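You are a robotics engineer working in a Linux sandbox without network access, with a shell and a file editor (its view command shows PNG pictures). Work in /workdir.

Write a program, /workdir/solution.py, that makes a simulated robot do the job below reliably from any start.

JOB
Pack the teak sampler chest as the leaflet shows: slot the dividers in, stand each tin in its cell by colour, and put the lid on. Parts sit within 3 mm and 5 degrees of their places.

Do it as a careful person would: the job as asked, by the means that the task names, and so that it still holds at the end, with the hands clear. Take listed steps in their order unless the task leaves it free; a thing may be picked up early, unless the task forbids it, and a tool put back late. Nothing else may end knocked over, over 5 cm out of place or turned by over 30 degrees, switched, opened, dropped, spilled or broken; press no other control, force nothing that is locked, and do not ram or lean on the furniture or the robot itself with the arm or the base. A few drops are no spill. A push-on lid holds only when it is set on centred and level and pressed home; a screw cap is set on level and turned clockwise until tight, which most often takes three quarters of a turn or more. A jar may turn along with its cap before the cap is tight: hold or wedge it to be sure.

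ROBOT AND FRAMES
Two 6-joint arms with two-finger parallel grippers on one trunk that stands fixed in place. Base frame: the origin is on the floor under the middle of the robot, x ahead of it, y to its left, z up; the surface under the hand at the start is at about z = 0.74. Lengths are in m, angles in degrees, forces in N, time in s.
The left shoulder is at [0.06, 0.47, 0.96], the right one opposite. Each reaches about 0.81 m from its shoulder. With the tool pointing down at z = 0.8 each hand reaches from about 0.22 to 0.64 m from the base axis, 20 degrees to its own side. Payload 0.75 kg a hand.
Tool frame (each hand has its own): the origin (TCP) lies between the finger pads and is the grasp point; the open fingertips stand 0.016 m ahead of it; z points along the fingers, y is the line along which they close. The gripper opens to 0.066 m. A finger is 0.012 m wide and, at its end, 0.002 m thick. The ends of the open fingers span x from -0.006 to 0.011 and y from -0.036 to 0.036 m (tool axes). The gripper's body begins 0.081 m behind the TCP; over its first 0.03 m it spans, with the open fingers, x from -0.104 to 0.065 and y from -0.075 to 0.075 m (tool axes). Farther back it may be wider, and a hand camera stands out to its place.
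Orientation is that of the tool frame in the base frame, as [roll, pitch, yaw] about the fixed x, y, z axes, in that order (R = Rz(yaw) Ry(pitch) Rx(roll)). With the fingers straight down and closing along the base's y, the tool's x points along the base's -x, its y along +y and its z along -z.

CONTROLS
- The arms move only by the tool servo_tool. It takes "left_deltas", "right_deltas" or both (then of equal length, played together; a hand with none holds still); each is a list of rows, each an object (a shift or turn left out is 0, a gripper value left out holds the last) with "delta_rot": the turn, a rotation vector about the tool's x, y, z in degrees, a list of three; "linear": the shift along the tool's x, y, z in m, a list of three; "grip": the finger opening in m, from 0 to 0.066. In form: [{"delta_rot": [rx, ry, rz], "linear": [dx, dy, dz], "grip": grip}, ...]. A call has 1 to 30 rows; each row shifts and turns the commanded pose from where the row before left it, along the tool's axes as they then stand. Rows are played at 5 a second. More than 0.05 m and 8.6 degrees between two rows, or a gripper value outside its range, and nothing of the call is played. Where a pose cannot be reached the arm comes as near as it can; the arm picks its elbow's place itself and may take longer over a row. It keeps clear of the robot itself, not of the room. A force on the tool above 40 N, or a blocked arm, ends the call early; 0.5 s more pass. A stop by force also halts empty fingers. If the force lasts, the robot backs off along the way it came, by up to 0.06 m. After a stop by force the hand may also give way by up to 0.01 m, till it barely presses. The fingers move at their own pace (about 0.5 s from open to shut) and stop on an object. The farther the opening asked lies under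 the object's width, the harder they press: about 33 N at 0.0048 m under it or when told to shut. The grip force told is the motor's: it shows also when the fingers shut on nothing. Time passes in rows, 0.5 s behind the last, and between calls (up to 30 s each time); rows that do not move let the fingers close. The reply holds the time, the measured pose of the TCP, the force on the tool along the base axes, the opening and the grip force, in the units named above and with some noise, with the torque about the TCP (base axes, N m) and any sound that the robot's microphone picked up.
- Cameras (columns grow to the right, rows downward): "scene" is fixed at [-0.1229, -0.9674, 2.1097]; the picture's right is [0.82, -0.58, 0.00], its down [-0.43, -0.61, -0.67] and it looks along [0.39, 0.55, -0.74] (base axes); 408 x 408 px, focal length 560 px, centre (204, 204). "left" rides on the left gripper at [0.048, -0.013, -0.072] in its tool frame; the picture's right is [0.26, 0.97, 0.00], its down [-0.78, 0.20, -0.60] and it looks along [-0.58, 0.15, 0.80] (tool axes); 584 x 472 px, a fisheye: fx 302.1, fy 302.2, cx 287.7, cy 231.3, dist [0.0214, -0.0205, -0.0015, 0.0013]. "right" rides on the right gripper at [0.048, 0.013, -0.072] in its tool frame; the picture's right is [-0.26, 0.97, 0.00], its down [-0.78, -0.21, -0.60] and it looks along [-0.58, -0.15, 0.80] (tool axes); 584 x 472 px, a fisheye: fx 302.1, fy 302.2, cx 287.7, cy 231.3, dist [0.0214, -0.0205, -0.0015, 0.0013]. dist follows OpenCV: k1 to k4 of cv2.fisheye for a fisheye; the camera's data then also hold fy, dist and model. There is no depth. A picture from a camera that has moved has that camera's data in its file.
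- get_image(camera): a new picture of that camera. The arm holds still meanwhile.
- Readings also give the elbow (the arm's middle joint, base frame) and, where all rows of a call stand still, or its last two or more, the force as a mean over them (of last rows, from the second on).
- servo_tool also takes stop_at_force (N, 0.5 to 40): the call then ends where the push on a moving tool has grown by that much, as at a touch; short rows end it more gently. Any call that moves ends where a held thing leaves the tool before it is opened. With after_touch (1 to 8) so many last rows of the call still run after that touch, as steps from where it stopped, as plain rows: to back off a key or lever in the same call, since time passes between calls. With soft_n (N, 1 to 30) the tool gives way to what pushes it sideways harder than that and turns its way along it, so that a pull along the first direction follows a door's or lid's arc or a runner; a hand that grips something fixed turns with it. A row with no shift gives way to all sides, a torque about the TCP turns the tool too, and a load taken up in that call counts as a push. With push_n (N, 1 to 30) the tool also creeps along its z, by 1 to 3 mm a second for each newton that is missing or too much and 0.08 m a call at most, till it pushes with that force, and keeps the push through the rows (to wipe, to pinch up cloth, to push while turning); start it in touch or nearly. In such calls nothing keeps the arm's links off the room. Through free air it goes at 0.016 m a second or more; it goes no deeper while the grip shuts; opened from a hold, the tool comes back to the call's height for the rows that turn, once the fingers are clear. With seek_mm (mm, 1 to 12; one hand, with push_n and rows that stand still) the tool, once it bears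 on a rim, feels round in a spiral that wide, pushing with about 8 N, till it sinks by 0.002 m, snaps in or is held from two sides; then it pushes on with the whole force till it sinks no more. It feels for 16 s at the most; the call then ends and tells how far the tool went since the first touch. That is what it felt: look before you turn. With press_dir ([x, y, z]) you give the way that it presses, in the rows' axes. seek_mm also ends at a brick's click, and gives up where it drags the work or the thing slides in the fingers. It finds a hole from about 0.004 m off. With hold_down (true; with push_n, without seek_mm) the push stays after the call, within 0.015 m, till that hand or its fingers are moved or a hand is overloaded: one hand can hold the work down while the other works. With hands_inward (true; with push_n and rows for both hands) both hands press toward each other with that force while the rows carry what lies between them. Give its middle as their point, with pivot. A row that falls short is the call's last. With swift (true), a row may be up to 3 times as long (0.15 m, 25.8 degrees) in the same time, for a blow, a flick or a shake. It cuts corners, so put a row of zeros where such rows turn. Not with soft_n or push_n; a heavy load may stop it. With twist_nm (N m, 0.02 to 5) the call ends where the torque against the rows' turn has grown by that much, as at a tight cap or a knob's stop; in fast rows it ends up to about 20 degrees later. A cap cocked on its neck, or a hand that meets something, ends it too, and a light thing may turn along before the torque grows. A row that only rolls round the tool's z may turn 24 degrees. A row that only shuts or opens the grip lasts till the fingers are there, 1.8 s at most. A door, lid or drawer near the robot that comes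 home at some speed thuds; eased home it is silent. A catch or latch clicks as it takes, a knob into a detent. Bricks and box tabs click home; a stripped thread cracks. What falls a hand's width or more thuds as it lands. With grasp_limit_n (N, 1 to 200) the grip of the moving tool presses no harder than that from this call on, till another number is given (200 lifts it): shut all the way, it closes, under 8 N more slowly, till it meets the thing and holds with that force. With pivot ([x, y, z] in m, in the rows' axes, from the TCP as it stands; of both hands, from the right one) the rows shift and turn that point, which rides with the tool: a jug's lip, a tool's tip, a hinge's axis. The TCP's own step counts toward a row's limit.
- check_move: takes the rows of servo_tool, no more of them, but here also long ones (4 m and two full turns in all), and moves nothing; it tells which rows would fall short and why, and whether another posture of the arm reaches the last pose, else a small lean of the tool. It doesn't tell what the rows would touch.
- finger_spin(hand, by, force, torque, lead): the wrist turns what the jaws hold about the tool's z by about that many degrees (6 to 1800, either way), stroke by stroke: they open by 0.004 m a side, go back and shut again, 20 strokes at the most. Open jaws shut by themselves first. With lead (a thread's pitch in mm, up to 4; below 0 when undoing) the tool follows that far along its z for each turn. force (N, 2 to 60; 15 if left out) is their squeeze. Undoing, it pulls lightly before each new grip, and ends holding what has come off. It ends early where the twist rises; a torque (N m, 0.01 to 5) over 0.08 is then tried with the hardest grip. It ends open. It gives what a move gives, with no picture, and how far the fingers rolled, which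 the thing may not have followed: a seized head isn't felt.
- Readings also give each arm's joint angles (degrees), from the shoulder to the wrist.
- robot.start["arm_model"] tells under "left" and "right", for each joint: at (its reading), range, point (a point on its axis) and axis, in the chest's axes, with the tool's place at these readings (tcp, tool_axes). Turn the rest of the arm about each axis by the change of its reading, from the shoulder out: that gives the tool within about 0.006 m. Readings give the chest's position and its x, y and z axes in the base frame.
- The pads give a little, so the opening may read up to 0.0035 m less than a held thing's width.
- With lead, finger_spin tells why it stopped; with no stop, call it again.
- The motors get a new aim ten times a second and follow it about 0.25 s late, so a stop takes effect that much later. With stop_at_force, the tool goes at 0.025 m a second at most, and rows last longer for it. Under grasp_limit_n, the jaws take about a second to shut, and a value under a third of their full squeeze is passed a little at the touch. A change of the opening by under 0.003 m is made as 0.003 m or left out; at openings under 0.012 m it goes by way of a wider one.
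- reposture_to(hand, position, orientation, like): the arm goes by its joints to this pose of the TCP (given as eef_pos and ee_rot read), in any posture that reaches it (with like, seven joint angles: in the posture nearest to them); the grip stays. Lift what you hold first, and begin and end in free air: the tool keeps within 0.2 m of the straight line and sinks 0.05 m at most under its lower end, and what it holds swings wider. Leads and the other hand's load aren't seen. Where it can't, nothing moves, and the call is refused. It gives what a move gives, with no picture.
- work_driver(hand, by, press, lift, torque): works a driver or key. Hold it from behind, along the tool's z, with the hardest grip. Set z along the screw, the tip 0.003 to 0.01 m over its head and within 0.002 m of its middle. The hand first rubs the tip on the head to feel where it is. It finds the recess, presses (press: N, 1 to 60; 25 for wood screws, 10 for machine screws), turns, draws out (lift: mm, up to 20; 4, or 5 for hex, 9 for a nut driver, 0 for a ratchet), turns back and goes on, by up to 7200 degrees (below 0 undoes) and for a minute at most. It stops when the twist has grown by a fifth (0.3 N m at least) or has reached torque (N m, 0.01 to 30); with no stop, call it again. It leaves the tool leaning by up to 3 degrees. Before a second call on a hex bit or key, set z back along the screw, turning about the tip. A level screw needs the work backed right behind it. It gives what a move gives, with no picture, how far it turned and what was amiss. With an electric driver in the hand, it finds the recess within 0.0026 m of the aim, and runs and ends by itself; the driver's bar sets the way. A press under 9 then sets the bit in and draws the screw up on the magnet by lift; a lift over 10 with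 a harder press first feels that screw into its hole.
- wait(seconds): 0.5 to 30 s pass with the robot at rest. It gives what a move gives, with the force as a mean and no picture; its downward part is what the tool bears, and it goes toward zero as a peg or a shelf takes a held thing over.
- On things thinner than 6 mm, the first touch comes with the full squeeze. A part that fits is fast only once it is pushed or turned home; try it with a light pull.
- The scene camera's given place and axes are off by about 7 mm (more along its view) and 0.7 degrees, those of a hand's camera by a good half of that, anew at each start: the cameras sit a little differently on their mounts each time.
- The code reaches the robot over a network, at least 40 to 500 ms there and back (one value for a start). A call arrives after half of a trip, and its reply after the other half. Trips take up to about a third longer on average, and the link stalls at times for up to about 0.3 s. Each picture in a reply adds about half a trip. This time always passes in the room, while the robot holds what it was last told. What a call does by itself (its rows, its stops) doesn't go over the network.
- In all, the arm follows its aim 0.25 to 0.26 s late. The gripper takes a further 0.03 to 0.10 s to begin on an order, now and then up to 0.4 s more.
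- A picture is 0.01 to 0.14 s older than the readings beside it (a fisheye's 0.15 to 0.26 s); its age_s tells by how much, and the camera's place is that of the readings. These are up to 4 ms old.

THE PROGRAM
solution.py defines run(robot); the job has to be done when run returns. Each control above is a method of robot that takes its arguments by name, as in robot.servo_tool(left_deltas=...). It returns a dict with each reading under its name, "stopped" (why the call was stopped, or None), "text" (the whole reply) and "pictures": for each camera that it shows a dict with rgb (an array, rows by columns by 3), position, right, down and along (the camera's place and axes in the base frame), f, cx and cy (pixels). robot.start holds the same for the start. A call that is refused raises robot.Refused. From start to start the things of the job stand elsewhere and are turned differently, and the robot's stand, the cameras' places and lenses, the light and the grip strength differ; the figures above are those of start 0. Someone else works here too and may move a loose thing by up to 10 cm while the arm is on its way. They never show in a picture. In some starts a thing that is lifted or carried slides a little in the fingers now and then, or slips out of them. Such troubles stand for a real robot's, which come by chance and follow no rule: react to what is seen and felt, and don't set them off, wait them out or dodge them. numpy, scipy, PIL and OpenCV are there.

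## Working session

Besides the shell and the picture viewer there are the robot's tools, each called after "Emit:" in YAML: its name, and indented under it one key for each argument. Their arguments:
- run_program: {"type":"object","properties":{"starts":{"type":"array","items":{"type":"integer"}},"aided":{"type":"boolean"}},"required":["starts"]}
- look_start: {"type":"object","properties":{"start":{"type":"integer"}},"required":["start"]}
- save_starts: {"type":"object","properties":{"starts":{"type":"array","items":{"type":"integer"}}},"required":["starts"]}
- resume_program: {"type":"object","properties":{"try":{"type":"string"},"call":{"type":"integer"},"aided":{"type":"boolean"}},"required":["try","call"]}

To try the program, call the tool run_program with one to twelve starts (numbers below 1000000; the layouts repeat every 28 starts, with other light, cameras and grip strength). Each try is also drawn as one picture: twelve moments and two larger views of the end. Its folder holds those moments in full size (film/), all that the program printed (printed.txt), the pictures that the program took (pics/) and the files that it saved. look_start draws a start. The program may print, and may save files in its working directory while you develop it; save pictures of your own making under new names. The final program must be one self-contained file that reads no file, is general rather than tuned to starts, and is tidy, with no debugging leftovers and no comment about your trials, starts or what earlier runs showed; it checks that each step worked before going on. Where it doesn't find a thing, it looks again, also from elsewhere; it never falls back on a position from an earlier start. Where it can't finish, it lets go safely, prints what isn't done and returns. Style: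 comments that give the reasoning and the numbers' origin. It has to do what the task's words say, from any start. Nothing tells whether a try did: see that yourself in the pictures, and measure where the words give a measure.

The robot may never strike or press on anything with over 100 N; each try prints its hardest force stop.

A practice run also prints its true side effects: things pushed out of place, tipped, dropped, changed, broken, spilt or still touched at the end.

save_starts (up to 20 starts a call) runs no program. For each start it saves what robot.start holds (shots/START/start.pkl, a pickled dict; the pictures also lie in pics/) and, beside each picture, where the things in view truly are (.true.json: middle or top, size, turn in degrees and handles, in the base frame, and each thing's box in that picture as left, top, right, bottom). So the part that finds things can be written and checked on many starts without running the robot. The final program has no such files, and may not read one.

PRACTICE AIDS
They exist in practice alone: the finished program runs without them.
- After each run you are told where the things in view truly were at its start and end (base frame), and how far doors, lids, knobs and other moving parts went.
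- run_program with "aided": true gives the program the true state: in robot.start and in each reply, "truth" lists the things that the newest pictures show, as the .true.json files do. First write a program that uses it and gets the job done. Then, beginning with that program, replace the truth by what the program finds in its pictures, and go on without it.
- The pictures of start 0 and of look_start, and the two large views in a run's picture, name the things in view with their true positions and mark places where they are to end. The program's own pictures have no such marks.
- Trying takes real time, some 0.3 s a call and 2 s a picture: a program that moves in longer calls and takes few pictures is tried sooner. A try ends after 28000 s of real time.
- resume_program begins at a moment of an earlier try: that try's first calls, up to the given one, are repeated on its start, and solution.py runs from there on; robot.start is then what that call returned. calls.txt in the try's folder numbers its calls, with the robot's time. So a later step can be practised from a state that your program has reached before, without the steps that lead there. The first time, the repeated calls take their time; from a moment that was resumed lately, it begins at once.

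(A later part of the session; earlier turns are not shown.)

```bash
cd /workdir && wc -l src/*.py && cat src/10_geometry.py src/20_shapes.py src/30_vision.py
```

```text
  118 src/10_geometry.py
  109 src/20_shapes.py
  305 src/30_vision.py
  122 src/40_world.py
  140 src/50_arm.py
   49 src/60_parts.py
  207 src/70_eyes.py
  337 src/80_job.py
 1387 total
from collections import namedtuple
from functools import lru_cache
from itertools import product

import cv2
import numpy as np
from scipy import ndimage
from scipy.spatial import ConvexHull
from scipy.spatial.transform import Rotation

cv2.setNumThreads(1)
MM, DEG = 1e-3, np.pi / 180
TABLE = 0.74


# ---------------------------------------------------------------------------
# Poses are 4 x 4 matrices; a small change of a pose is a shift and a rotation
# vector, both in the pose's own axes.
# ---------------------------------------------------------------------------

def pose(place=(0, 0, 0), axes=np.eye(3)):
    T = np.eye(4)
    T[:3, :3], T[:3, 3] = axes, place
    return T


def inv(T):
    return pose(-T[:3, :3].T @ T[:3, 3], T[:3, :3].T)


def apply(T, points):
    return np.asarray(points) @ T[:3, :3].T + T[:3, 3]


def exp6(change):
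    return pose(change[:3], cv2.Rodrigues(np.array(change[3:], float))[0])


def log6(T):
    return np.r_[T[:3, 3], Rotation.from_matrix(T[:3, :3]).as_rotvec()]


def rot_y(a):
    return np.array([[np.cos(a), 0, np.sin(a)], [0, 1, 0], [-np.sin(a), 0, np.cos(a)]])


def rot_z(a):
    return np.array([[np.cos(a), -np.sin(a), 0], [np.sin(a), np.cos(a), 0], [0, 0, 1]])


def flat(x, y, z, yaw=0.0):
    return pose((x, y, z), rot_z(yaw))


def yaw_of(T):
    return np.arctan2(T[1, 0], T[0, 0])


def wrap(angle, period=2 * np.pi):
    return (angle + period / 2) % period - period / 2


def ramp(x, zero, one):
    return np.clip((x - zero) / (one - zero), 0, 1)


def carry(T):
    """Turns a small change given in a frame into the same change in T's axes."""
    R, (x, y, z) = T[:3, :3], T[:3, 3]
    cross = np.array([[0, -z, y], [z, 0, -x], [-y, x, 0]])
    return np.block([[R.T, -R.T @ cross], [np.zeros((3, 3)), R.T]])


# ---------------------------------------------------------------------------
# The arm: three links and a ball wrist, as in robot.start["arm_model"].
# ---------------------------------------------------------------------------

SHOULDER = {"left": np.array([0.06, 0.47, 0.96]), "right": np.array([0.06, -0.47, 0.96])}
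UPPER_ARM, FOREARM, HAND = np.array([0.06, 0, 0.3]), 0.3, 0.1997


def joint_frames(side, q):
    """The frame that each joint turns, and last the tool's."""
    waist = pose(SHOULDER[side], rot_z(q[0]))
    shoulder = waist @ pose(axes=rot_y(q[1]))
    elbow = shoulder @ pose(UPPER_ARM, rot_y(q[2]))
    forearm = elbow @ pose((0, 0, FOREARM), rot_z(q[3]))
    wrist = forearm @ pose(axes=rot_y(q[4]))
    return waist, shoulder, elbow, forearm, wrist, wrist @ pose((0, 0, HAND), rot_z(q[5]))


def tool_pose(side, q):
    return joint_frames(side, q)[-1]


def joints_for(side, T):
    """Elbow-up joint angles; the elbow is straight where T lies too far."""
    w = T[:3, 3] - HAND * T[:3, 2] - SHOULDER[side]
    upper, kink = np.linalg.norm(UPPER_ARM), np.arctan2(UPPER_ARM[0], UPPER_ARM[2])
    bend = np.arccos(np.clip((w @ w - upper ** 2 - FOREARM ** 2) / (2 * upper * FOREARM), -1, 1))
    waist = np.arctan2(w[1], w[0])
    shoulder = (np.arctan2(np.hypot(w[0], w[1]), w[2]) - kink
                - np.arctan2(FOREARM * np.sin(bend), upper + FOREARM * np.cos(bend)))
    M = (rot_z(waist) @ rot_y(shoulder + bend + kink)).T @ T[:3, :3]
    return np.array([waist, shoulder, bend + kink, np.arctan2(M[1, 2], M[0, 2]),
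                     np.arccos(np.clip(M[2, 2], -1, 1)), np.arctan2(M[2, 1], -M[2, 0])])


def joint_jacobian(side, q):
    """The tool's small change, in its own axes, for each joint's."""
    frames = joint_frames(side, q)
    return np.stack([carry(inv(frame) @ frames[-1])[:, 3 + axis]
                     for frame, axis in zip(frames, (2, 1, 1, 2, 1, 2))], 1)


def pointing(yaw, lean=0.0):
    """Tool axes with the fingers down, the camera looking toward yaw, leant that way."""
    return rot_z(yaw) @ rot_y(-lean) @ np.diag([-1.0, 1, -1])


# ---------------------------------------------------------------------------
# Shapes: unions of convex solids, each of one stuff, in mm about the middle
# of the thing's foot.
# ---------------------------------------------------------------------------

(NOTHING, ROBOT, TEAK, GROOVE, BIRCH, BRASS,
 YELLOW, BLACK, RED, BLUE, WHITE, GREEN) = range(12)
STEP = 1.0 * MM


class Shape:
    def __init__(self, *solids):
        planes, points, along, faces, owner = [], [], [], [], []
        for number, (_, corners) in enumerate(solids):
            corners = np.array(corners) * MM
            hull = ConvexHull(corners)
            own, face = np.unique(hull.equations.round(7), axis=0, return_inverse=True)
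            face = face.ravel()
            planes.append(own)
            for i, k in np.argwhere(face[:, None] < face[hull.neighbors]):
                a, b = corners[np.delete(hull.simplices[i], k)]
                count = int(np.ceil(np.linalg.norm(b - a) / STEP))
                points.append(a + np.outer((np.arange(count) + 0.5) / count, b - a))
                along += [(b - a) / count] * count
                faces += [own[[face[i], face[hull.neighbors[i, k]]], :3]] * count
                owner += [number] * count
        self.stuff = np.array([stuff for stuff, _ in solids])
        self.corners = np.vstack([corners for _, corners in solids]) * MM
        self.planes = np.vstack(planes).astype("f4")
        self.solid = np.repeat(np.arange(len(solids)), [len(p) for p in planes])
        self.first = np.searchsorted(self.solid, np.arange(len(solids)))
        self.points, self.along = np.vstack(points), np.array(along)
        self.faces, self.owner = np.array(faces), np.array(owner)
        self.sharp = (self.faces[:, 0] * self.faces[:, 1]).sum(1) < 0.5
        self.middle = (self.corners.min(0) + self.corners.max(0)) / 2
        self.radius = np.linalg.norm(self.corners - self.middle, axis=1).max()

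    def cast(self, eye, rays):
        """Depth (inf for a miss), solid and normal of the face that each ray meets."""
        slope = self.planes[:, :3] @ rays.T.astype("f4")
        slope[slope == 0] = 1e-9
        t = -(self.planes @ np.r_[eye, 1].astype("f4"))[:, None] / slope
        entering = np.where(slope < 0, t, -np.inf)
        enter = np.maximum.reduceat(entering, self.first)
        leave = np.minimum.reduceat(np.where(slope > 0, t, np.inf), self.first)
        enter[(enter > leave) | (enter < 0)] = np.inf
        solid = enter.argmin(0)
        plane = np.where(self.solid[:, None] == solid, entering, -np.inf).argmax(0)
        return enter.min(0), solid, self.planes[plane, :3]

    def gap(self, points):
        """How far at least the nearest of these points lies outside."""
        return np.maximum.reduceat(self.planes[:, :3] @ points.T + self.planes[:, 3:], self.first).min()


def box(stuff, xs, ys, zs):
    return stuff, [(x, y, z) for x in xs for y in ys for z in zs]


def turned(stuff, *rings, sides=28):
    """A round solid from (radius, height) rings."""
    angles = np.arange(sides) * 2 * np.pi / sides
    grow = 2 / (1 + np.cos(np.pi / sides))
    return stuff, [(grow * r * np.cos(a), grow * r * np.sin(a), z) for r, z in rings for a in angles]


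def both(v):
    return -v, v


def chest_shape():
    """182 x 128 on 3 mm feet: a shoulder at 40, a lip up to 48, six grooves 5 wide."""
    solids = [box(TEAK, both(91), both(64), (3.1, 12.7))]
    for s in (-1, 1):
        solids += [box(TEAK, (s * 84, s * 91), both(64), (3.1, 40)),
                   box(TEAK, both(91), (s * 57, s * 64), (3.1, 40)),
                   box(TEAK, (s * 79.3, s * 85.3), both(58.3), (5, 48)),
                   box(TEAK, both(85.3), (s * 52.3, s * 58.3), (5, 48)),
                   box(GROOVE, (s * 79.25, s * 83), both(2.6), (12.7, 48.05))]
        solids += [box(GROOVE, (x - 2.6, x + 2.6), (s * 52.25, s * 56), (12.7, 48.05)) for x in both(27)]
    return Shape(*solids)


CHEST = chest_shape()
# The long divider is notched from above, the short ones from below.
LONG = Shape(box(BIRCH, both(82), both(2), (0, 16)),
             *[box(BIRCH, xs, both(2), (0, 32)) for xs in ((-82, -29.55), both(24.45), (29.55, 82))])
SHORT = Shape(box(BIRCH, both(55), both(2), (16, 32)),
              *[box(BIRCH, xs, both(2), (0, 32)) for xs in ((-55, -2.55), (2.55, 55))])
LID = Shape(box(TEAK, both(91), both(64), (0, 40)), turned(BRASS, (9, 39), (9, 54), sides=16),
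            turned(BRASS, (11, 54), (11, 60), (9, 62), sides=16))


def tin_shape(colour):
    return Shape(turned(colour, (21.5, 0), (21.5, 46)), turned(colour, (22.5, 46), (22.5, 58)))


@lru_cache(8)
def gripper_shape(opening):
    """Two fingers, each a wedge on a root, and the body; measured from their outlines."""
    wedge = [(8.64, 0, 16), (-1.2, 0, 16), (8.64, 2, 16), (-1.2, 2, 16), (19.03, 24.37, -36.06),
             (19.03, 4, -36.06), (-27.03, 7.12, -56), (-22, 24.37, -50)]
    root = [(x, y, z) for y in (6.9, 24.4) for x, z in
            ((19, -36), (27.9, -46), (29, -52), (19, -65), (19, -85), (-16.5, -85), (-16.5, -56))]
    return Shape(*[(ROBOT, (np.array(part) + (0, opening / MM / 2, 0)) * (1, side, 1))
                   for side in (1, -1) for part in (wedge, root)],
                 box(ROBOT, (-104, 19), both(75), (-111, -81)))


# ---------------------------------------------------------------------------
# Pictures
# ---------------------------------------------------------------------------

def colour_of(rgb):
    """Red over green and green over blue, as logarithms, and the brightness."""
    r, g, b = np.moveaxis(rgb + 3, -1, 0)
    return np.log(r / g), np.log(g / b), (r + g + b) / 3


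def likeness(stuff, rgb):
    """How much (0 to 1) colours look like a stuff, once the table is balanced to grey.

    Shade and sheen move a colour along a = 0.55 b; across that line teak lies
    0.14 from the table, the birch dividers, the trays and all greys.
    """
    a, b, light = colour_of(rgb)
    red = a - 0.55 * b
    if stuff in (TEAK, GROOVE):
        return ramp(red, 0.02, 0.12) * ramp(red, 0.45, 0.3)
    if stuff == BIRCH:
        return ramp(b, -0.15, 0.15) * ramp(red, 0.12, 0.04) * ramp(red, -0.15, -0.07)
    if stuff in (BRASS, YELLOW):
        return ramp(b, 0.2, 0.6) * ramp(red, 0.02, -0.12) * ramp(a, -0.15, -0.02)
    if stuff == RED:
        return ramp(red, 0.2, 0.55)
    if stuff == GREEN:
        return ramp(red, -0.1, -0.5) * ramp(a, -0.1, -0.3)
    if stuff == BLUE:
        return ramp(b, -0.25, -0.6) * ramp(a, -0.1, -0.3)
    grey = ramp(abs(red), 0.13, 0.06) * ramp(b, -0.48, -0.33)
    if stuff == WHITE:
        return grey * ramp(b, 0.0, -0.16) * ramp(light, 70, 150)
    return grey * ramp(b, 0.12, -0.02) * ramp(light, 120, 55)


def table_colour(rgb):
    """The commonest bright, warm colour of a picture that is mostly table."""
    a, b, light = colour_of(cv2.GaussianBlur(rgb.astype("f4"), (0, 0), 1.0))
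    warm = (light > 80) & (a + b > 0.15)
    counts, a_bins, b_bins = np.histogram2d(a[warm], b[warm], 40, [[-0.1, 0.3], [0.05, 0.45]])
    i, j = np.unravel_index(ndimage.gaussian_filter(counts, 1.5).argmax(), counts.shape)
    return a_bins[i] + 0.005, b_bins[j] + 0.005


def camera_pose(picture):
    u, _, v = np.linalg.svd(np.stack([picture[axis] for axis in ("right", "down", "along")], 1))
    return pose(picture["position"], u @ v)


class View:
    """A picture with its lens. Points are given in the camera's axes."""

    def __init__(self, camera, picture, balance):
        self.camera, self.up = camera, camera_pose(picture)[2, :3]
        self.focal = np.array([picture["f"], picture.get("fy", picture["f"])])
        self.centre = np.array([picture["cx"], picture["cy"]])
        self.dist = picture.get("dist")
        a, b = balance
        gains = np.exp([-a, 0, b]).astype("f4")
        self.rgb = (picture["rgb"].astype("f4") + 3) * gains - 3
        # The exposure changes from picture to picture; the table is brought to 140.
        a, b, light = colour_of(cv2.blur(self.rgb, (3, 3))[::4, ::4])
        table = (abs(a) < 0.05) & (abs(b) < 0.07) & (light > 50)
        if table.mean() > 0.05:
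            self.rgb *= 140 / np.median(light[table])
        self.size = np.array(self.rgb.shape[1::-1])
        self.clear = np.ones(self.rgb.shape[:2], bool)

    def mask(self, scene):
        """The pixels that these shapes cover, with some 3 px to spare."""
        grid = np.stack(np.meshgrid(*[np.arange(1.5, n, 4) for n in self.size]), -1)
        met = np.isfinite(cast(scene, self.rays(grid.reshape(-1, 2)))[0]).reshape(grid.shape[:2])
        return cv2.resize(met.astype("f4"), tuple(self.size)) > 0.02

    def project(self, points):
        xy, z = points[..., :2], points[..., 2:]
        if self.dist is None:
            return self.centre + self.focal * xy / z
        r = np.linalg.norm(xy, axis=-1, keepdims=True) + 1e-12
        angle = np.arctan2(r, z)
        return self.centre + self.focal * xy / r * angle * self.bulge(np.minimum(angle, 1.4))

    def bulge(self, angle):
        return np.polyval([*self.dist[::-1], 1], angle ** 2)

    def rays(self, pixels):
        xy = (pixels - self.centre) / self.focal
        r = np.linalg.norm(xy, axis=-1, keepdims=True) + 1e-12
        angle = np.arctan(r) if self.dist is None else r
        for _ in range(0 if self.dist is None else 5):
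            angle = r / self.bulge(angle)
        return np.concatenate([xy / r * np.sin(angle), np.cos(angle)], -1)

    def shows(self, pixels, margin=4):
        """Within the picture and the fisheye's bright circle (318 px), and not behind fingers."""
        inside = ((pixels > margin) & (pixels < self.size - 1 - margin)).all(-1)
        column, row = np.moveaxis(np.where(inside[..., None], pixels + 0.5, 0).astype(int), -1, 0)
        return inside & self.clear[row, column] & (np.linalg.norm(pixels - self.centre, axis=-1) < 318 - margin)

    def sample(self, pixels):
        pixels = pixels.astype("f4")
        return cv2.remap(self.rgb, pixels[..., 0], pixels[..., 1], cv2.INTER_CUBIC,
                         borderMode=cv2.BORDER_REPLICATE).clip(0)


def cast(scene, rays):
    """Depth, thing, solid, stuff and normal of what rays meet in [(shape, pose), ...]."""
    depth = np.full(len(rays), np.inf)
    thing, solid, stuff = np.full((3, len(rays)), [[-1], [-1], [NOTHING]])
    normal = np.zeros_like(rays)
    for number, (shape, T) in enumerate(scene):
        middle = apply(T, shape.middle)
        near = np.flatnonzero(middle @ middle - np.maximum(rays @ middle, 0) ** 2 < shape.radius ** 2)
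        if len(near):
            t, which, face = shape.cast(inv(T)[:3, 3], rays[near] @ T[:3, :3])
            won = t < depth[near]
            at = near[won]
            depth[at], thing[at], solid[at], normal[at] = t[won], number, which[won], face[won] @ T[:3, :3].T
            stuff[at] = shape.stuff[which[won]]
    return depth, thing, solid, stuff, normal


class Outline:
    """The edges of a thing that a view should show, as points some pixels apart.

    Rays cast on both sides of each point tell whether it is hidden and which
    stuffs meet there; each normal points from the edge's own stuff outward.
    """

    def __init__(self, view, shape, T, others, spacing=4.0):
        self.view = view
        facing = np.einsum("nkj,nj->nk", shape.faces, inv(T)[:3, 3] - shape.points) > 0
        index = np.flatnonzero((facing[:, 0] != facing[:, 1]) | (facing.all(1) & shape.sharp))
        points = apply(T, shape.points[index])
        pixels = view.project(points)
        along = view.project(points + shape.along[index] @ T[:3, :3].T * 0.1) - pixels
        length = 10 * np.linalg.norm(along, axis=1) + 1e-9
        keep = view.shows(pixels) & (np.diff(np.cumsum(length) // spacing, prepend=0) > 0)
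        index, points, pixels = index[keep], points[keep], pixels[keep]
        normals = along[keep, ::-1] * (10, -10) / length[keep, None]

        sides = pixels + np.multiply.outer([-2, -0.05, 0.05, 2], normals)
        *met, faces = cast([(shape, T), *others], view.rays(sides.reshape(-1, 2)))
        met = [m.reshape(4, -1) for m in (*met, faces @ view.up, faces @ T[:3, 2])]
        depth, thing, solid = met[:3]
        own = (thing == 0) & (solid == shape.owner[index])
        turn = (own[2] & ~own[1]) | (own[2] & own[1] & (met[4][2] > met[4][1]))
        depth, thing, solid, stuff, upward, axial, own = [np.where(turn, m[::-1], m) for m in (*met, own)]
        normals[turn] *= -1

        distance = np.linalg.norm(points, axis=1)
        open_to_view = own[1] & (depth[1:3].min(0) > distance - 1.5 * MM)
        meets_other = stuff[1] != stuff[2]
        overhangs = depth[2] > distance + 4 * MM
        crease = own[2] & (upward[1] - upward[2] > 0.5)
        clean = (stuff[0] == stuff[1]) & (stuff[3] == stuff[2])
        if shape.stuff[0] == ROBOT:
            keep = open_to_view & clean & meets_other
        else:
            clean |= (stuff[1] == GROOVE) & (stuff[2] == TEAK)
            keep = open_to_view & clean & (stuff[2] != ROBOT) & (meets_other | overhangs | crease)
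        # Seen from within 26 degrees of its axis, a tin's side is a mirror.
        self.glossy = shape.stuff[0] >= YELLOW
        if self.glossy:
            keep &= (abs(axial[1]) > 0.5) | (abs(points @ T[:3, 2]) < 0.9 * distance)
        self.index = index[keep]
        self.points, self.pixels, self.normals = shape.points[self.index], pixels[keep], normals[keep]
        self.inner, self.outer = stuff[1, keep], stuff[2, keep]
        # Tops are lighter than sides, grooves and fingers darker than all around them.
        self.lighter = np.select([np.isin(self.inner, (GROOVE, ROBOT)), crease[keep]], [-1, not self.glossy], 0)
        nudged = [view.project(apply(T @ exp6(1e-5 * e), self.points)) for e in np.eye(6)]
        self.jacobian = np.einsum("knj,nj->nk", nudged - self.pixels, self.normals) / 1e-5

    def candidates(self, reach, most=4):
        """Offsets along the normals (px) where the picture has such an edge, and their merit."""
        offsets = np.arange(-np.ceil(reach) - 2.5, np.ceil(reach) + 2.6, 0.5)
        line = self.pixels[:, None] + offsets[:, None] * self.normals[:, None]
        tangent = (self.normals[:, ::-1] * (1, -1))[:, None]
        colours = sum(self.view.sample(line + k * tangent) for k in (-1.3, 0, 1.3)) / 3
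        slope = ndimage.gaussian_filter1d(colours, 1.2, axis=1, order=1)
        colours = ndimage.uniform_filter1d(colours, 3, axis=1)
        inner, outer, light = colours[:, 1:-9], colours[:, 9:-1], colours[:, 5:-5].mean(2)
        steep = np.linalg.norm(slope, axis=2)
        before, here, after = steep[:, 4:-6], steep[:, 5:-5], steep[:, 6:-4]
        merit = ramp(here / (light + 20), 0.015, 0.06) * (here > before) * (here >= after)
        merit *= slope[:, 5:-5].sum(2) * self.lighter[:, None] <= 0
        merit *= self.view.shows(line[:, 5:-5])
        for own, other in set(zip(self.inner, self.outer)):
            rows = (self.inner == own) & (self.outer == other)
            inside, outside = likeness(own, inner[rows]), likeness(own, outer[rows])
            if own == GROOVE:
                merit[rows] *= outside
            elif own == other:
                merit[rows] *= 0.6 * (inside if self.glossy else np.minimum(inside, outside))
            else:
                merit[rows] *= ramp(inside, 0.1, 0.6) * (0.1 + 0.9 * ramp(inside - outside, 0, 0.3))
        best = np.argsort(-merit, axis=1)[:, :most]
        before, here, after, merit = [np.take_along_axis(m, best, 1) for m in (before, here, after, merit)]
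        fine = 0.25 * (after - before) / np.maximum(2 * here - before - after, 1e-6)
        return offsets[5:-5][best] + fine.clip(-0.5, 0.5), merit


def settle(jacobian, offsets, merit, changes, widths):
    """Draws each of many guesses onto the edges near it, ever more narrowly.

    Changes are in units of the prior's spread. Neighbouring points err alike,
    so each counts as if it were good to 1 px, not to the 0.3 px it scatters by.
    """
    pairs = (jacobian[:, :, None] * jacobian[:, None, :]).reshape(-1, 36)
    for width in widths:
        miss = offsets - (changes @ jacobian.T)[..., None]
        pull = merit * np.exp(-0.5 * np.minimum((miss / width) ** 2, 60))
        total = pull.sum(2)
        aim = (pull * offsets).sum(2) / (total + 1e-12)
        weight = total / (total + 0.15) / max(1.0, width) ** 2
        stiffness = (weight @ pairs).reshape(-1, 6, 6)
        changes = np.linalg.solve(stiffness + np.eye(6), ((weight * aim) @ jacobian)[..., None])[..., 0]
    miss = offsets - (changes @ jacobian.T)[..., None]
    support = (merit * np.exp(-0.5 * np.minimum((miss / max(widths[-1], 0.8)) ** 2, 60))).max(2)
    return changes, stiffness, support


Sighting = namedtuple("Sighting", "pose information pull share least points")


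def fit(view, shape, T, spread, others):
    """Fits a thing's pose in the camera's axes to the picture.

    spread is the covariance of T. Gives the pose, the picture's information
    about it with the pull that the prior still balances, and the share of the
    border points that were found, of all and of its least found stuff; None if
    too little of the thing is in view.
    """
    root = np.linalg.cholesky(spread + 1e-12 * np.eye(6))
    change, chance = np.zeros(6), np.random.default_rng(0)
    for stage in range(3):
        moved = T @ exp6(root @ change)
        outline = Outline(view, shape, moved, others, spacing=(5, 4, 3)[stage])
        if len(outline.points) < 12:
            return None
        jacobian = outline.jacobian @ root
        wide = np.percentile(np.linalg.norm(jacobian, axis=1), 80)
        reach = np.clip(3 * wide, 4, 60) if stage == 0 else np.clip(wide, 3, 6) if stage == 1 else 2.5
        offsets, merit = outline.candidates(reach, 6 if reach > 10 else 3)
        offsets = offsets + (jacobian @ change)[:, None]
        if stage == 0:
            guesses = chance.normal(size=(int(np.clip(8 * wide ** 1.5, 12, 400)), 6)) * 1.2
            guesses[0] = 0
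            widths = [w for w in (8, 5, 3.5, 2.5) if w < wide] + [2, 1.5]
            guesses, _, support = settle(jacobian, offsets, merit, guesses, widths)
            guesses = guesses[np.argsort((guesses ** 2).sum(1) - 2 * support.sum(1))[:30]]
            widths = [1.5, 1.2, 1, 1, 0.8]
        else:
            guesses, widths = change[None], [1.2, 1, 0.8, 0.7, 0.6, 0.6]
        guesses, stiffness, support = settle(jacobian, offsets, merit, guesses, widths)
        best = np.argmax(2 * support.sum(1) - (guesses ** 2).sum(1))
        change = guesses[best]
    unroot = np.linalg.inv(root)
    fit.last = outline, offsets - (jacobian @ change)[:, None], merit, support[best]
    border = outline.inner != outline.outer
    groups = [border & (outline.inner == stuff) for stuff in set(shape.stuff)]
    shares = [support[best, group].mean() for group in groups if group.sum() >= 12]
    if not shares:
        return None
    return Sighting(T @ exp6(root @ change), unroot.T @ stiffness[best] @ unroot, unroot.T @ change,
                    support[best, border].mean(), min(shares), border.sum())


CELL = 2.5 * MM
GRID = np.stack(np.meshgrid(np.arange(0.16, 0.76, CELL), np.arange(-0.62, 0.62, CELL), indexing="ij"), -1)


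def likely_places(view, camera, stuffs, heights, half, most=4):
    """Where on the table an upright thing may stand: [(score, x, y, yaw), ...].

    Its footprint is where the picture shows its stuff at all these heights;
    that map is matched with a rectangle (or, for one half size, a disc) and a
    clear margin round it.
    """
    like = np.max([likeness(stuff, cv2.GaussianBlur(view.rgb, (0, 0), 0.7)) for stuff in stuffs], 0) - 0.5
    footprint = np.inf
    for z in heights:
        pixels = view.project(apply(inv(camera), np.dstack([GRID, np.full(GRID.shape[:2], z)]))).astype("f4")
        seen = cv2.remap(like, pixels[..., 0], pixels[..., 1], cv2.INTER_LINEAR) * view.shows(pixels)
        # Closing fills in the leaf on a tin, the knob on the lid and the dividers in the chest.
        footprint = np.minimum(footprint, cv2.morphologyEx(seen, cv2.MORPH_CLOSE, np.ones((5, 5))))
    steps = np.arange(-np.ceil(np.linalg.norm(half) / CELL) - 7, np.ceil(np.linalg.norm(half) / CELL) + 8) * CELL
    x, y = np.meshgrid(steps, steps, indexing="ij")
    yaws = [0.0] if len(half) == 1 else np.arange(0, 180, 4 if min(half) < 0.01 else 9) * DEG
    scores = []
    for yaw in yaws:
        along, across = x * np.cos(yaw) + y * np.sin(yaw), y * np.cos(yaw) - x * np.sin(yaw)
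        beyond = (np.hypot(x, y) - half[0] if len(half) == 1
                  else np.maximum(abs(along) - half[0], abs(across) - half[1]))
        inside, margin = beyond < 0, (beyond > 5 * MM) & (beyond < 15 * MM)
        if len(half) == 2:
            margin = margin + 3.0 * (margin & (abs(across) < half[1]) & (min(half) < 0.01))
        scores.append(cv2.filter2D(footprint, -1, (inside / inside.sum() - margin / margin.sum()).astype("f4"),
                                   borderType=cv2.BORDER_CONSTANT))
    score, which = np.max(scores, 0), np.argmax(scores, 0)
    peaks = np.argwhere((score == ndimage.maximum_filter(score, 13)) & (score > 0.3))
    return sorted(((score[i, j], *GRID[i, j], yaws[which[i, j]]) for i, j in peaks), reverse=True)[:most]
```

```bash
cd /workdir && cat src/40_world.py src/50_arm.py src/60_parts.py
```

```text
# ---------------------------------------------------------------------------
# What is known of the world: one Kalman filter over the arms' errors, the
# cameras' mounts and the things' poses. Seeing a thing that stands level on
# the table thus also calibrates the arm that looks.
# ---------------------------------------------------------------------------

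SIDES = ("left", "right")
# Each joint reads off by a constant, and by some play that changes as it moves.
JOINT_OFFSET = np.array([1.6, 0.8, 0.8, 3.2, 2.2, 2.2]) * DEG
JOINT_PLAY = np.array([0.1, 0.1, 0.1, 0.3, 0.25, 0.2]) * DEG


def spread(shift, turn):
    """A covariance from deviations in mm and degrees (one each, or one an axis)."""
    return np.diag(np.r_[np.ones(3) * shift * MM, np.ones(3) * turn * DEG] ** 2)


class World:
    def __init__(self):
        self.value, self.slot, self.parent, self.shape = {}, {}, {}, {}
        self.covariance = np.zeros((0, 0))
        self.joints, self.opening = {}, {}
        for side in SIDES:
            self.put((side, "offset"), np.zeros(6), np.diag(JOINT_OFFSET ** 2))
            self.put((side, "play"), np.zeros(6), np.diag(JOINT_PLAY ** 2))

    def put(self, name, value, covariance, parent=None):
        """Forgets what was known of name and starts it afresh."""
        if name not in self.slot:
            self.slot[name] = slice(len(self.covariance), len(self.covariance) + 6)
            self.covariance = np.pad(self.covariance, (0, 6))
        at = self.slot[name]
        self.covariance[at] = self.covariance[:, at] = 0
        self.covariance[at, at] = covariance
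        self.value[name], self.parent[name] = value, parent

    def lose(self, name):
        """Keeps of a thing only where it last was, as a place to begin the search."""
        self.put(name, self.where(name), spread(1, 1))
        self.shape.pop(name, None)

    def loosen(self, name, covariance):
        self.covariance[self.slot[name], self.slot[name]] += covariance

    def turn_about(self, name):
        """Turns a thing's axes by half a turn about its z."""
        at, half_turn = self.slot[name], flat(0, 0, 0, np.pi)
        self.value[name] = self.value[name] @ half_turn
        self.covariance[at] = carry(half_turn) @ self.covariance[at]
        self.covariance[:, at] = self.covariance[:, at] @ carry(half_turn).T

    def arm_read(self, side, joints, opening):
        moved = abs(joints - self.joints.get(side, joints))
        kept = np.exp(-(moved + 0.2 * moved.max()) / (5 * DEG))
        at = self.slot[side, "play"]
        self.covariance[at] *= kept[:, None]
        self.covariance[:, at] *= kept
        self.covariance[at, at] += np.diag((1 - kept ** 2) * JOINT_PLAY ** 2)
        self.value[side, "play"] = self.value[side, "play"] * kept
        self.joints[side], self.opening[side] = joints, opening

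    def joint_error(self, side):
        return self.value[side, "offset"] + self.value[side, "play"]

    def frame(self, name):
        """A tool's, camera's or thing's pose in the base frame, and its Jacobian."""
        J = np.zeros((6, len(self.covariance)))
        if name is None:
            return np.eye(4), J
        if name in SIDES:
            q = self.joints[name] + self.joint_error(name)
            J[:, self.slot[name, "offset"]] = J[:, self.slot[name, "play"]] = joint_jacobian(name, q)
            return tool_pose(name, q), J
        above, J = self.frame(self.parent[name])
        J = carry(self.value[name]) @ J
        J[:, self.slot[name]] += np.eye(6)
        return above @ self.value[name], J

    def where(self, name):
        return self.frame(name)[0]

    def between(self, base, name):
        (A, JA), (B, JB) = self.frame(base), self.frame(name)
        T = inv(A) @ B
        return T, JB - carry(T) @ JA

    def doubt(self, base, name):
        J = self.between(base, name)[1]
        return J @ self.covariance @ J.T

    def absorb(self, base, name, seen, information, pull=np.zeros(6)):
        """Takes in that name was seen at a pose in base's axes (iterated Kalman update)."""
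        before, step = dict(self.value), np.zeros(len(self.covariance))
        for _ in range(3):
            T, J = self.between(base, name)
            shared = self.covariance @ J.T
            gain = shared @ np.linalg.inv(np.eye(6) + information @ (J @ shared + spread(0.1, 0.04)))
            step = gain @ (information @ (log6(inv(T) @ seen) + J @ step) + pull)
            for key, value in before.items():
                part = step[self.slot[key]]
                self.value[key] = value + part if value.ndim == 1 else value @ exp6(part)
        self.covariance -= gain @ information @ shared.T
        self.covariance = (self.covariance + self.covariance.T) / 2

    def scene(self, camera, without=()):
        """The grippers and things as [(shape, pose in the camera's axes), ...]."""
        to_camera = inv(self.where(camera))
        shapes = {side: gripper_shape(round(self.opening[side], 4)) for side in SIDES} | self.shape
        return [(shape, to_camera @ self.where(name)) for name, shape in shapes.items() if name not in without]

    def room(self, tool, opening, without):
        """The least gap between a gripper at this pose and the things."""
        points = apply(tool, gripper_shape(opening).points[::5])
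        return min([shape.gap(apply(inv(self.where(name)), points))
                    for name, shape in self.shape.items() if name != without], default=1.0)

    def sight(self, view, name, slack=spread(0.6, 0.3)):
        T = self.between(view.camera, name)[0]
        shape = gripper_shape(round(self.opening[name], 4)) if name in SIDES else self.shape[name]
        return fit(view, shape, T, self.doubt(view.camera, name) + slack, self.scene(view.camera, [name]))


# ---------------------------------------------------------------------------
# Moving an arm. A joint stays where it is until its command is a band's width
# away, so the command is laid at the band's edge on the side it is to go to.
# ---------------------------------------------------------------------------

# Command less reading for a joint going down and going up, from slow sweeps.
BAND = np.array([[-0.12, -2.35, -0.62, -0.08, -0.45, -0.15],
                 [0.18, -0.12, -0.03, 0.12, 0.10, 0.22]]) * DEG
WIDE = 0.066
STILL = {"linear": [0, 0, 0]}


class Setback(Exception):
    """A step did not work; it may be tried again from a fresh look."""


class Defeat(Exception):
    """The job cannot be finished."""


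def pose_read(reply, side):
    turn = Rotation.from_euler("xyz", reply[side + "_ee_rot"], degrees=True)
    return pose(reply[side + "_eef_pos"], turn.as_matrix())


class Arm:
    def __init__(self, robot, world, side, hear):
        self.robot, self.world, self.side, self.hear = robot, world, side, hear
        self.camera = (side, "camera")
        self.band = BAND.copy()
        self.command = self.held = self.width = None

    @property
    def joints(self):
        return self.world.joints[self.side]

    @property
    def tool(self):
        return self.world.where(self.side)

    @property
    def opening(self):
        return self.world.opening[self.side]

    def joints_to(self, T):
        """What the joints will read when the tool truly is at T."""
        return joints_for(self.side, T) - self.world.joint_error(self.side)

    def reaches(self, T):
        """With room for the band, short of the joints' ends and of the robot's trunk."""
        q = self.joints_to(T) / DEG
        return (q[2] > 24 and -25 < q[1] < 67 and q[2] < 140 and abs(q[3]) < 100 and 15 < q[4] < 118
                and abs(q[5]) < 165 and np.hypot(*T[:2, 3]) > 0.255)

    def resync(self, T):
        """Rows only add to the command; a move to a stated pose makes it known."""
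        reply = self.robot.reposture_to(hand=self.side, position=T[:3, 3].tolist(),
                                        orientation=Rotation.from_matrix(T[:3, :3]).as_euler("xyz", True).tolist())
        self.command = T
        self.hear(reply)

    def serve(self, rows, **options):
        """One call; after a stop, or a push of the robot's own, the command is made known again."""
        reply = self.robot.servo_tool(**{self.side + "_deltas": rows}, **options)
        self.hear(reply)
        stopped = reply["stopped"] or any(key.startswith(self.side + " hand") for key in reply)
        if stopped or "push_n" in options:
            NOTE("stopped", text=reply["text"]) if stopped else 0
            self.resync(tool_pose(self.side, self.joints + self.band.mean(0)))
        if self.held and self.opening < self.width / 2:
            name, self.held = self.held, None
            self.world.lose(name)
            raise Setback(f"the {name} slipped out of the fingers")
        if stopped:
            raise Setback(f"the {self.side} arm was stopped")

    def play(self, commands, grip=None, rest=0):
        """Plays commanded joint angles as rows."""
        rows = []
        for q in commands:
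            whole = log6(inv(self.command) @ tool_pose(self.side, q))
            parts = int(max(np.linalg.norm(whole[:3]) / 0.049, np.linalg.norm(whole[3:]) / (8.4 * DEG))) + 1
            start = self.command
            for part in range(1, parts + 1):
                T = start @ exp6(whole * part / parts)
                row, self.command = log6(inv(self.command) @ T), T
                rows.append({"linear": row[:3].tolist(), "delta_rot": (row[3:] / DEG).tolist()})
        rows += [dict(STILL) for _ in range(rest)]
        if grip is not None:
            rows[0]["grip"] = grip
        for first in range(0, len(rows), 30):
            self.serve(rows[first:first + 30])

    def lag(self):
        return joints_for(self.side, self.command) - self.joints

    def follow(self, path, grip=None, free=True, rest=2):
        """Goes through joint readings; a joint with next to no way to go is left stuck."""
        way = np.diff([self.joints, *path], axis=0)
        lag, going, commands = self.lag(), np.zeros(6, int), []
        moves = abs(way).sum(0) > 0.04 * DEG
        for q, step in zip(path, way):
            going = np.where(moves & (abs(step) > 0.04 * DEG / len(path)), np.sign(step), going).astype(int)
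            lag = np.where(going != 0, self.band[(going > 0) * 1, range(6)], lag)
            commands.append(np.where(moves, q, self.joints) + lag)
        self.play(commands, grip, rest)
        if free:
            miss = ((self.lag() - lag) * abs(going)).clip(-0.5 * DEG, 0.5 * DEG)
            self.band[(going > 0) * 1, range(6)] += 0.3 * miss
            self.band[(going < 0) * 1, range(6)] += 0.1 * miss
        NOTE("move", side=self.side, miss=self.joints - path[-1], way=way.sum(0), rows=len(path))

    def go(self, T, pace=0.035, **how):
        """Takes the TCP straight to T; the tool turns as the joints' own blend would."""
        first, last = self.joints, self.joints_to(T)
        a, b = tool_pose(self.side, first), tool_pose(self.side, last)
        turn = abs((last - first) @ [-1, 0, 0, 0, 0, 1]) + abs(last - first)[3:5].max() / 2
        count = int(max(np.linalg.norm(b[:3, 3] - a[:3, 3]) / pace, turn / (7 * DEG))) + 1
        path = [joints_for(self.side, pose(a[:3, 3] + (b[:3, 3] - a[:3, 3]) * t,
                                           tool_pose(self.side, first + (last - first) * t)[:3, :3]))
                for t in np.arange(1, count) / count]
        self.follow([*path, last], **how)

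    def miss(self, T):
        """How far (m) and by what angle the tool is from T."""
        off = log6(inv(self.tool) @ T)
        return np.linalg.norm(off[:3]), np.linalg.norm(off[3:])

    def grip(self, opening, **options):
        self.serve([{"grip": opening}, *[STILL] * 2], **options)

    def relax(self):
        """A joint creeps while its command lies at the band's edge, and stays put in the middle."""
        self.play([self.joints + self.band.mean(0)], rest=1)

    def press(self, force):
        """Pushes straight down for 2 s."""
        self.serve([STILL] * 10, push_n=force, press_dir=(-self.tool[2, :3]).tolist())


# ---------------------------------------------------------------------------
# The parts, in the leaflet's order. The chest's x runs along it and its brass
# plate, the front, is on its -y side; cells are 54 mm apart, the floor at 13.
# ---------------------------------------------------------------------------

# shape; heights (mm) and half sizes (mm) of the footprint that is searched for;
# holds: (x, y, z of the fingertips in mm, the way the hand faces in degrees);
# width held and opening on the way down (mm); seat in the chest (mm); the ways
# the hand may face there; height (mm) of the foot where it enters the chest.
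Part = namedtuple("Part", "shape heights half holds width opening leeway seat facings entry tight watched squeeze play")


def short_divider(x):
    """Held 18 mm off its middle, so that the fingers come down beside the long one."""
    return Part(SHORT, (8, 28), (55, 3), [(-18, 0, 19, 0), (18, 0, 19, 180)], 4, 30, 1.5,
                (x, 0, 13), (90, -90), 48, (0.6, 0.35), True, 15, (0.5, 1))


def tin(colour, column, row):
    """The fingers stand on the cell's diagonal, where the neighbours leave room."""
    return Part(tin_shape(colour), (12, 57), (21,), [(0, 0, 43, yaw) for yaw in range(0, 360, 15)],
                45, 66, 2.5, (54 * column, 27 * row, 12.4), (45, 135, -45, -135), 48, (1.8, 1.8), False, 10, (0.4, 0.2))


PARTS = {
    "chest": Part(CHEST, (5, 44), (88, 61), [(0, y, 25, yaw) for y in both(58) for yaw in (0, 180)]
                  + [(x, 0, 25, yaw) for x in both(85) for yaw in (90, -90)], 12, 46, 4, None, None, None, None, False, 40, (1, 1)),
    "long divider": Part(LONG, (8, 28), (82, 3), [(0, 0, 19, 0), (0, 0, 19, 180)], 4, 30, 1.5,
                         (0, 0, 13), (0, 180), 48, (0.7, 0.35), True, 15, (0.5, 1)),
    "first short divider": short_divider(-27),
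    "second short divider": short_divider(27),
    "yellow tin": tin(YELLOW, -1, 1), "black tin": tin(BLACK, 0, 1), "red tin": tin(RED, 1, 1),
    "blue tin": tin(BLUE, -1, -1), "white tin": tin(WHITE, 0, -1), "green tin": tin(GREEN, 1, -1),
    "lid": Part(LID, (3, 39), (90, 63), [(0, 0, 45, 0), (0, 0, 45, 180)], 22, 50, 1.5,
                (0, 0, 40), (0, 180), 48, (0.5, 0.5), True, 20, (0.5, 1)),
}
FINGERTIPS = np.array([3.7, 0, 16]) * MM
TRAY_FLOOR = TABLE + 4 * MM


def hold_pose(hold, lean):
    """The tool's pose in the thing's axes; it leans about the line along which it closes."""
    return pose(np.array(hold[:3]) * MM, pointing(hold[3] * DEG, lean * DEG)) @ pose(-FINGERTIPS)


def raised(T, by):
    return pose((0, 0, by)) @ T
```

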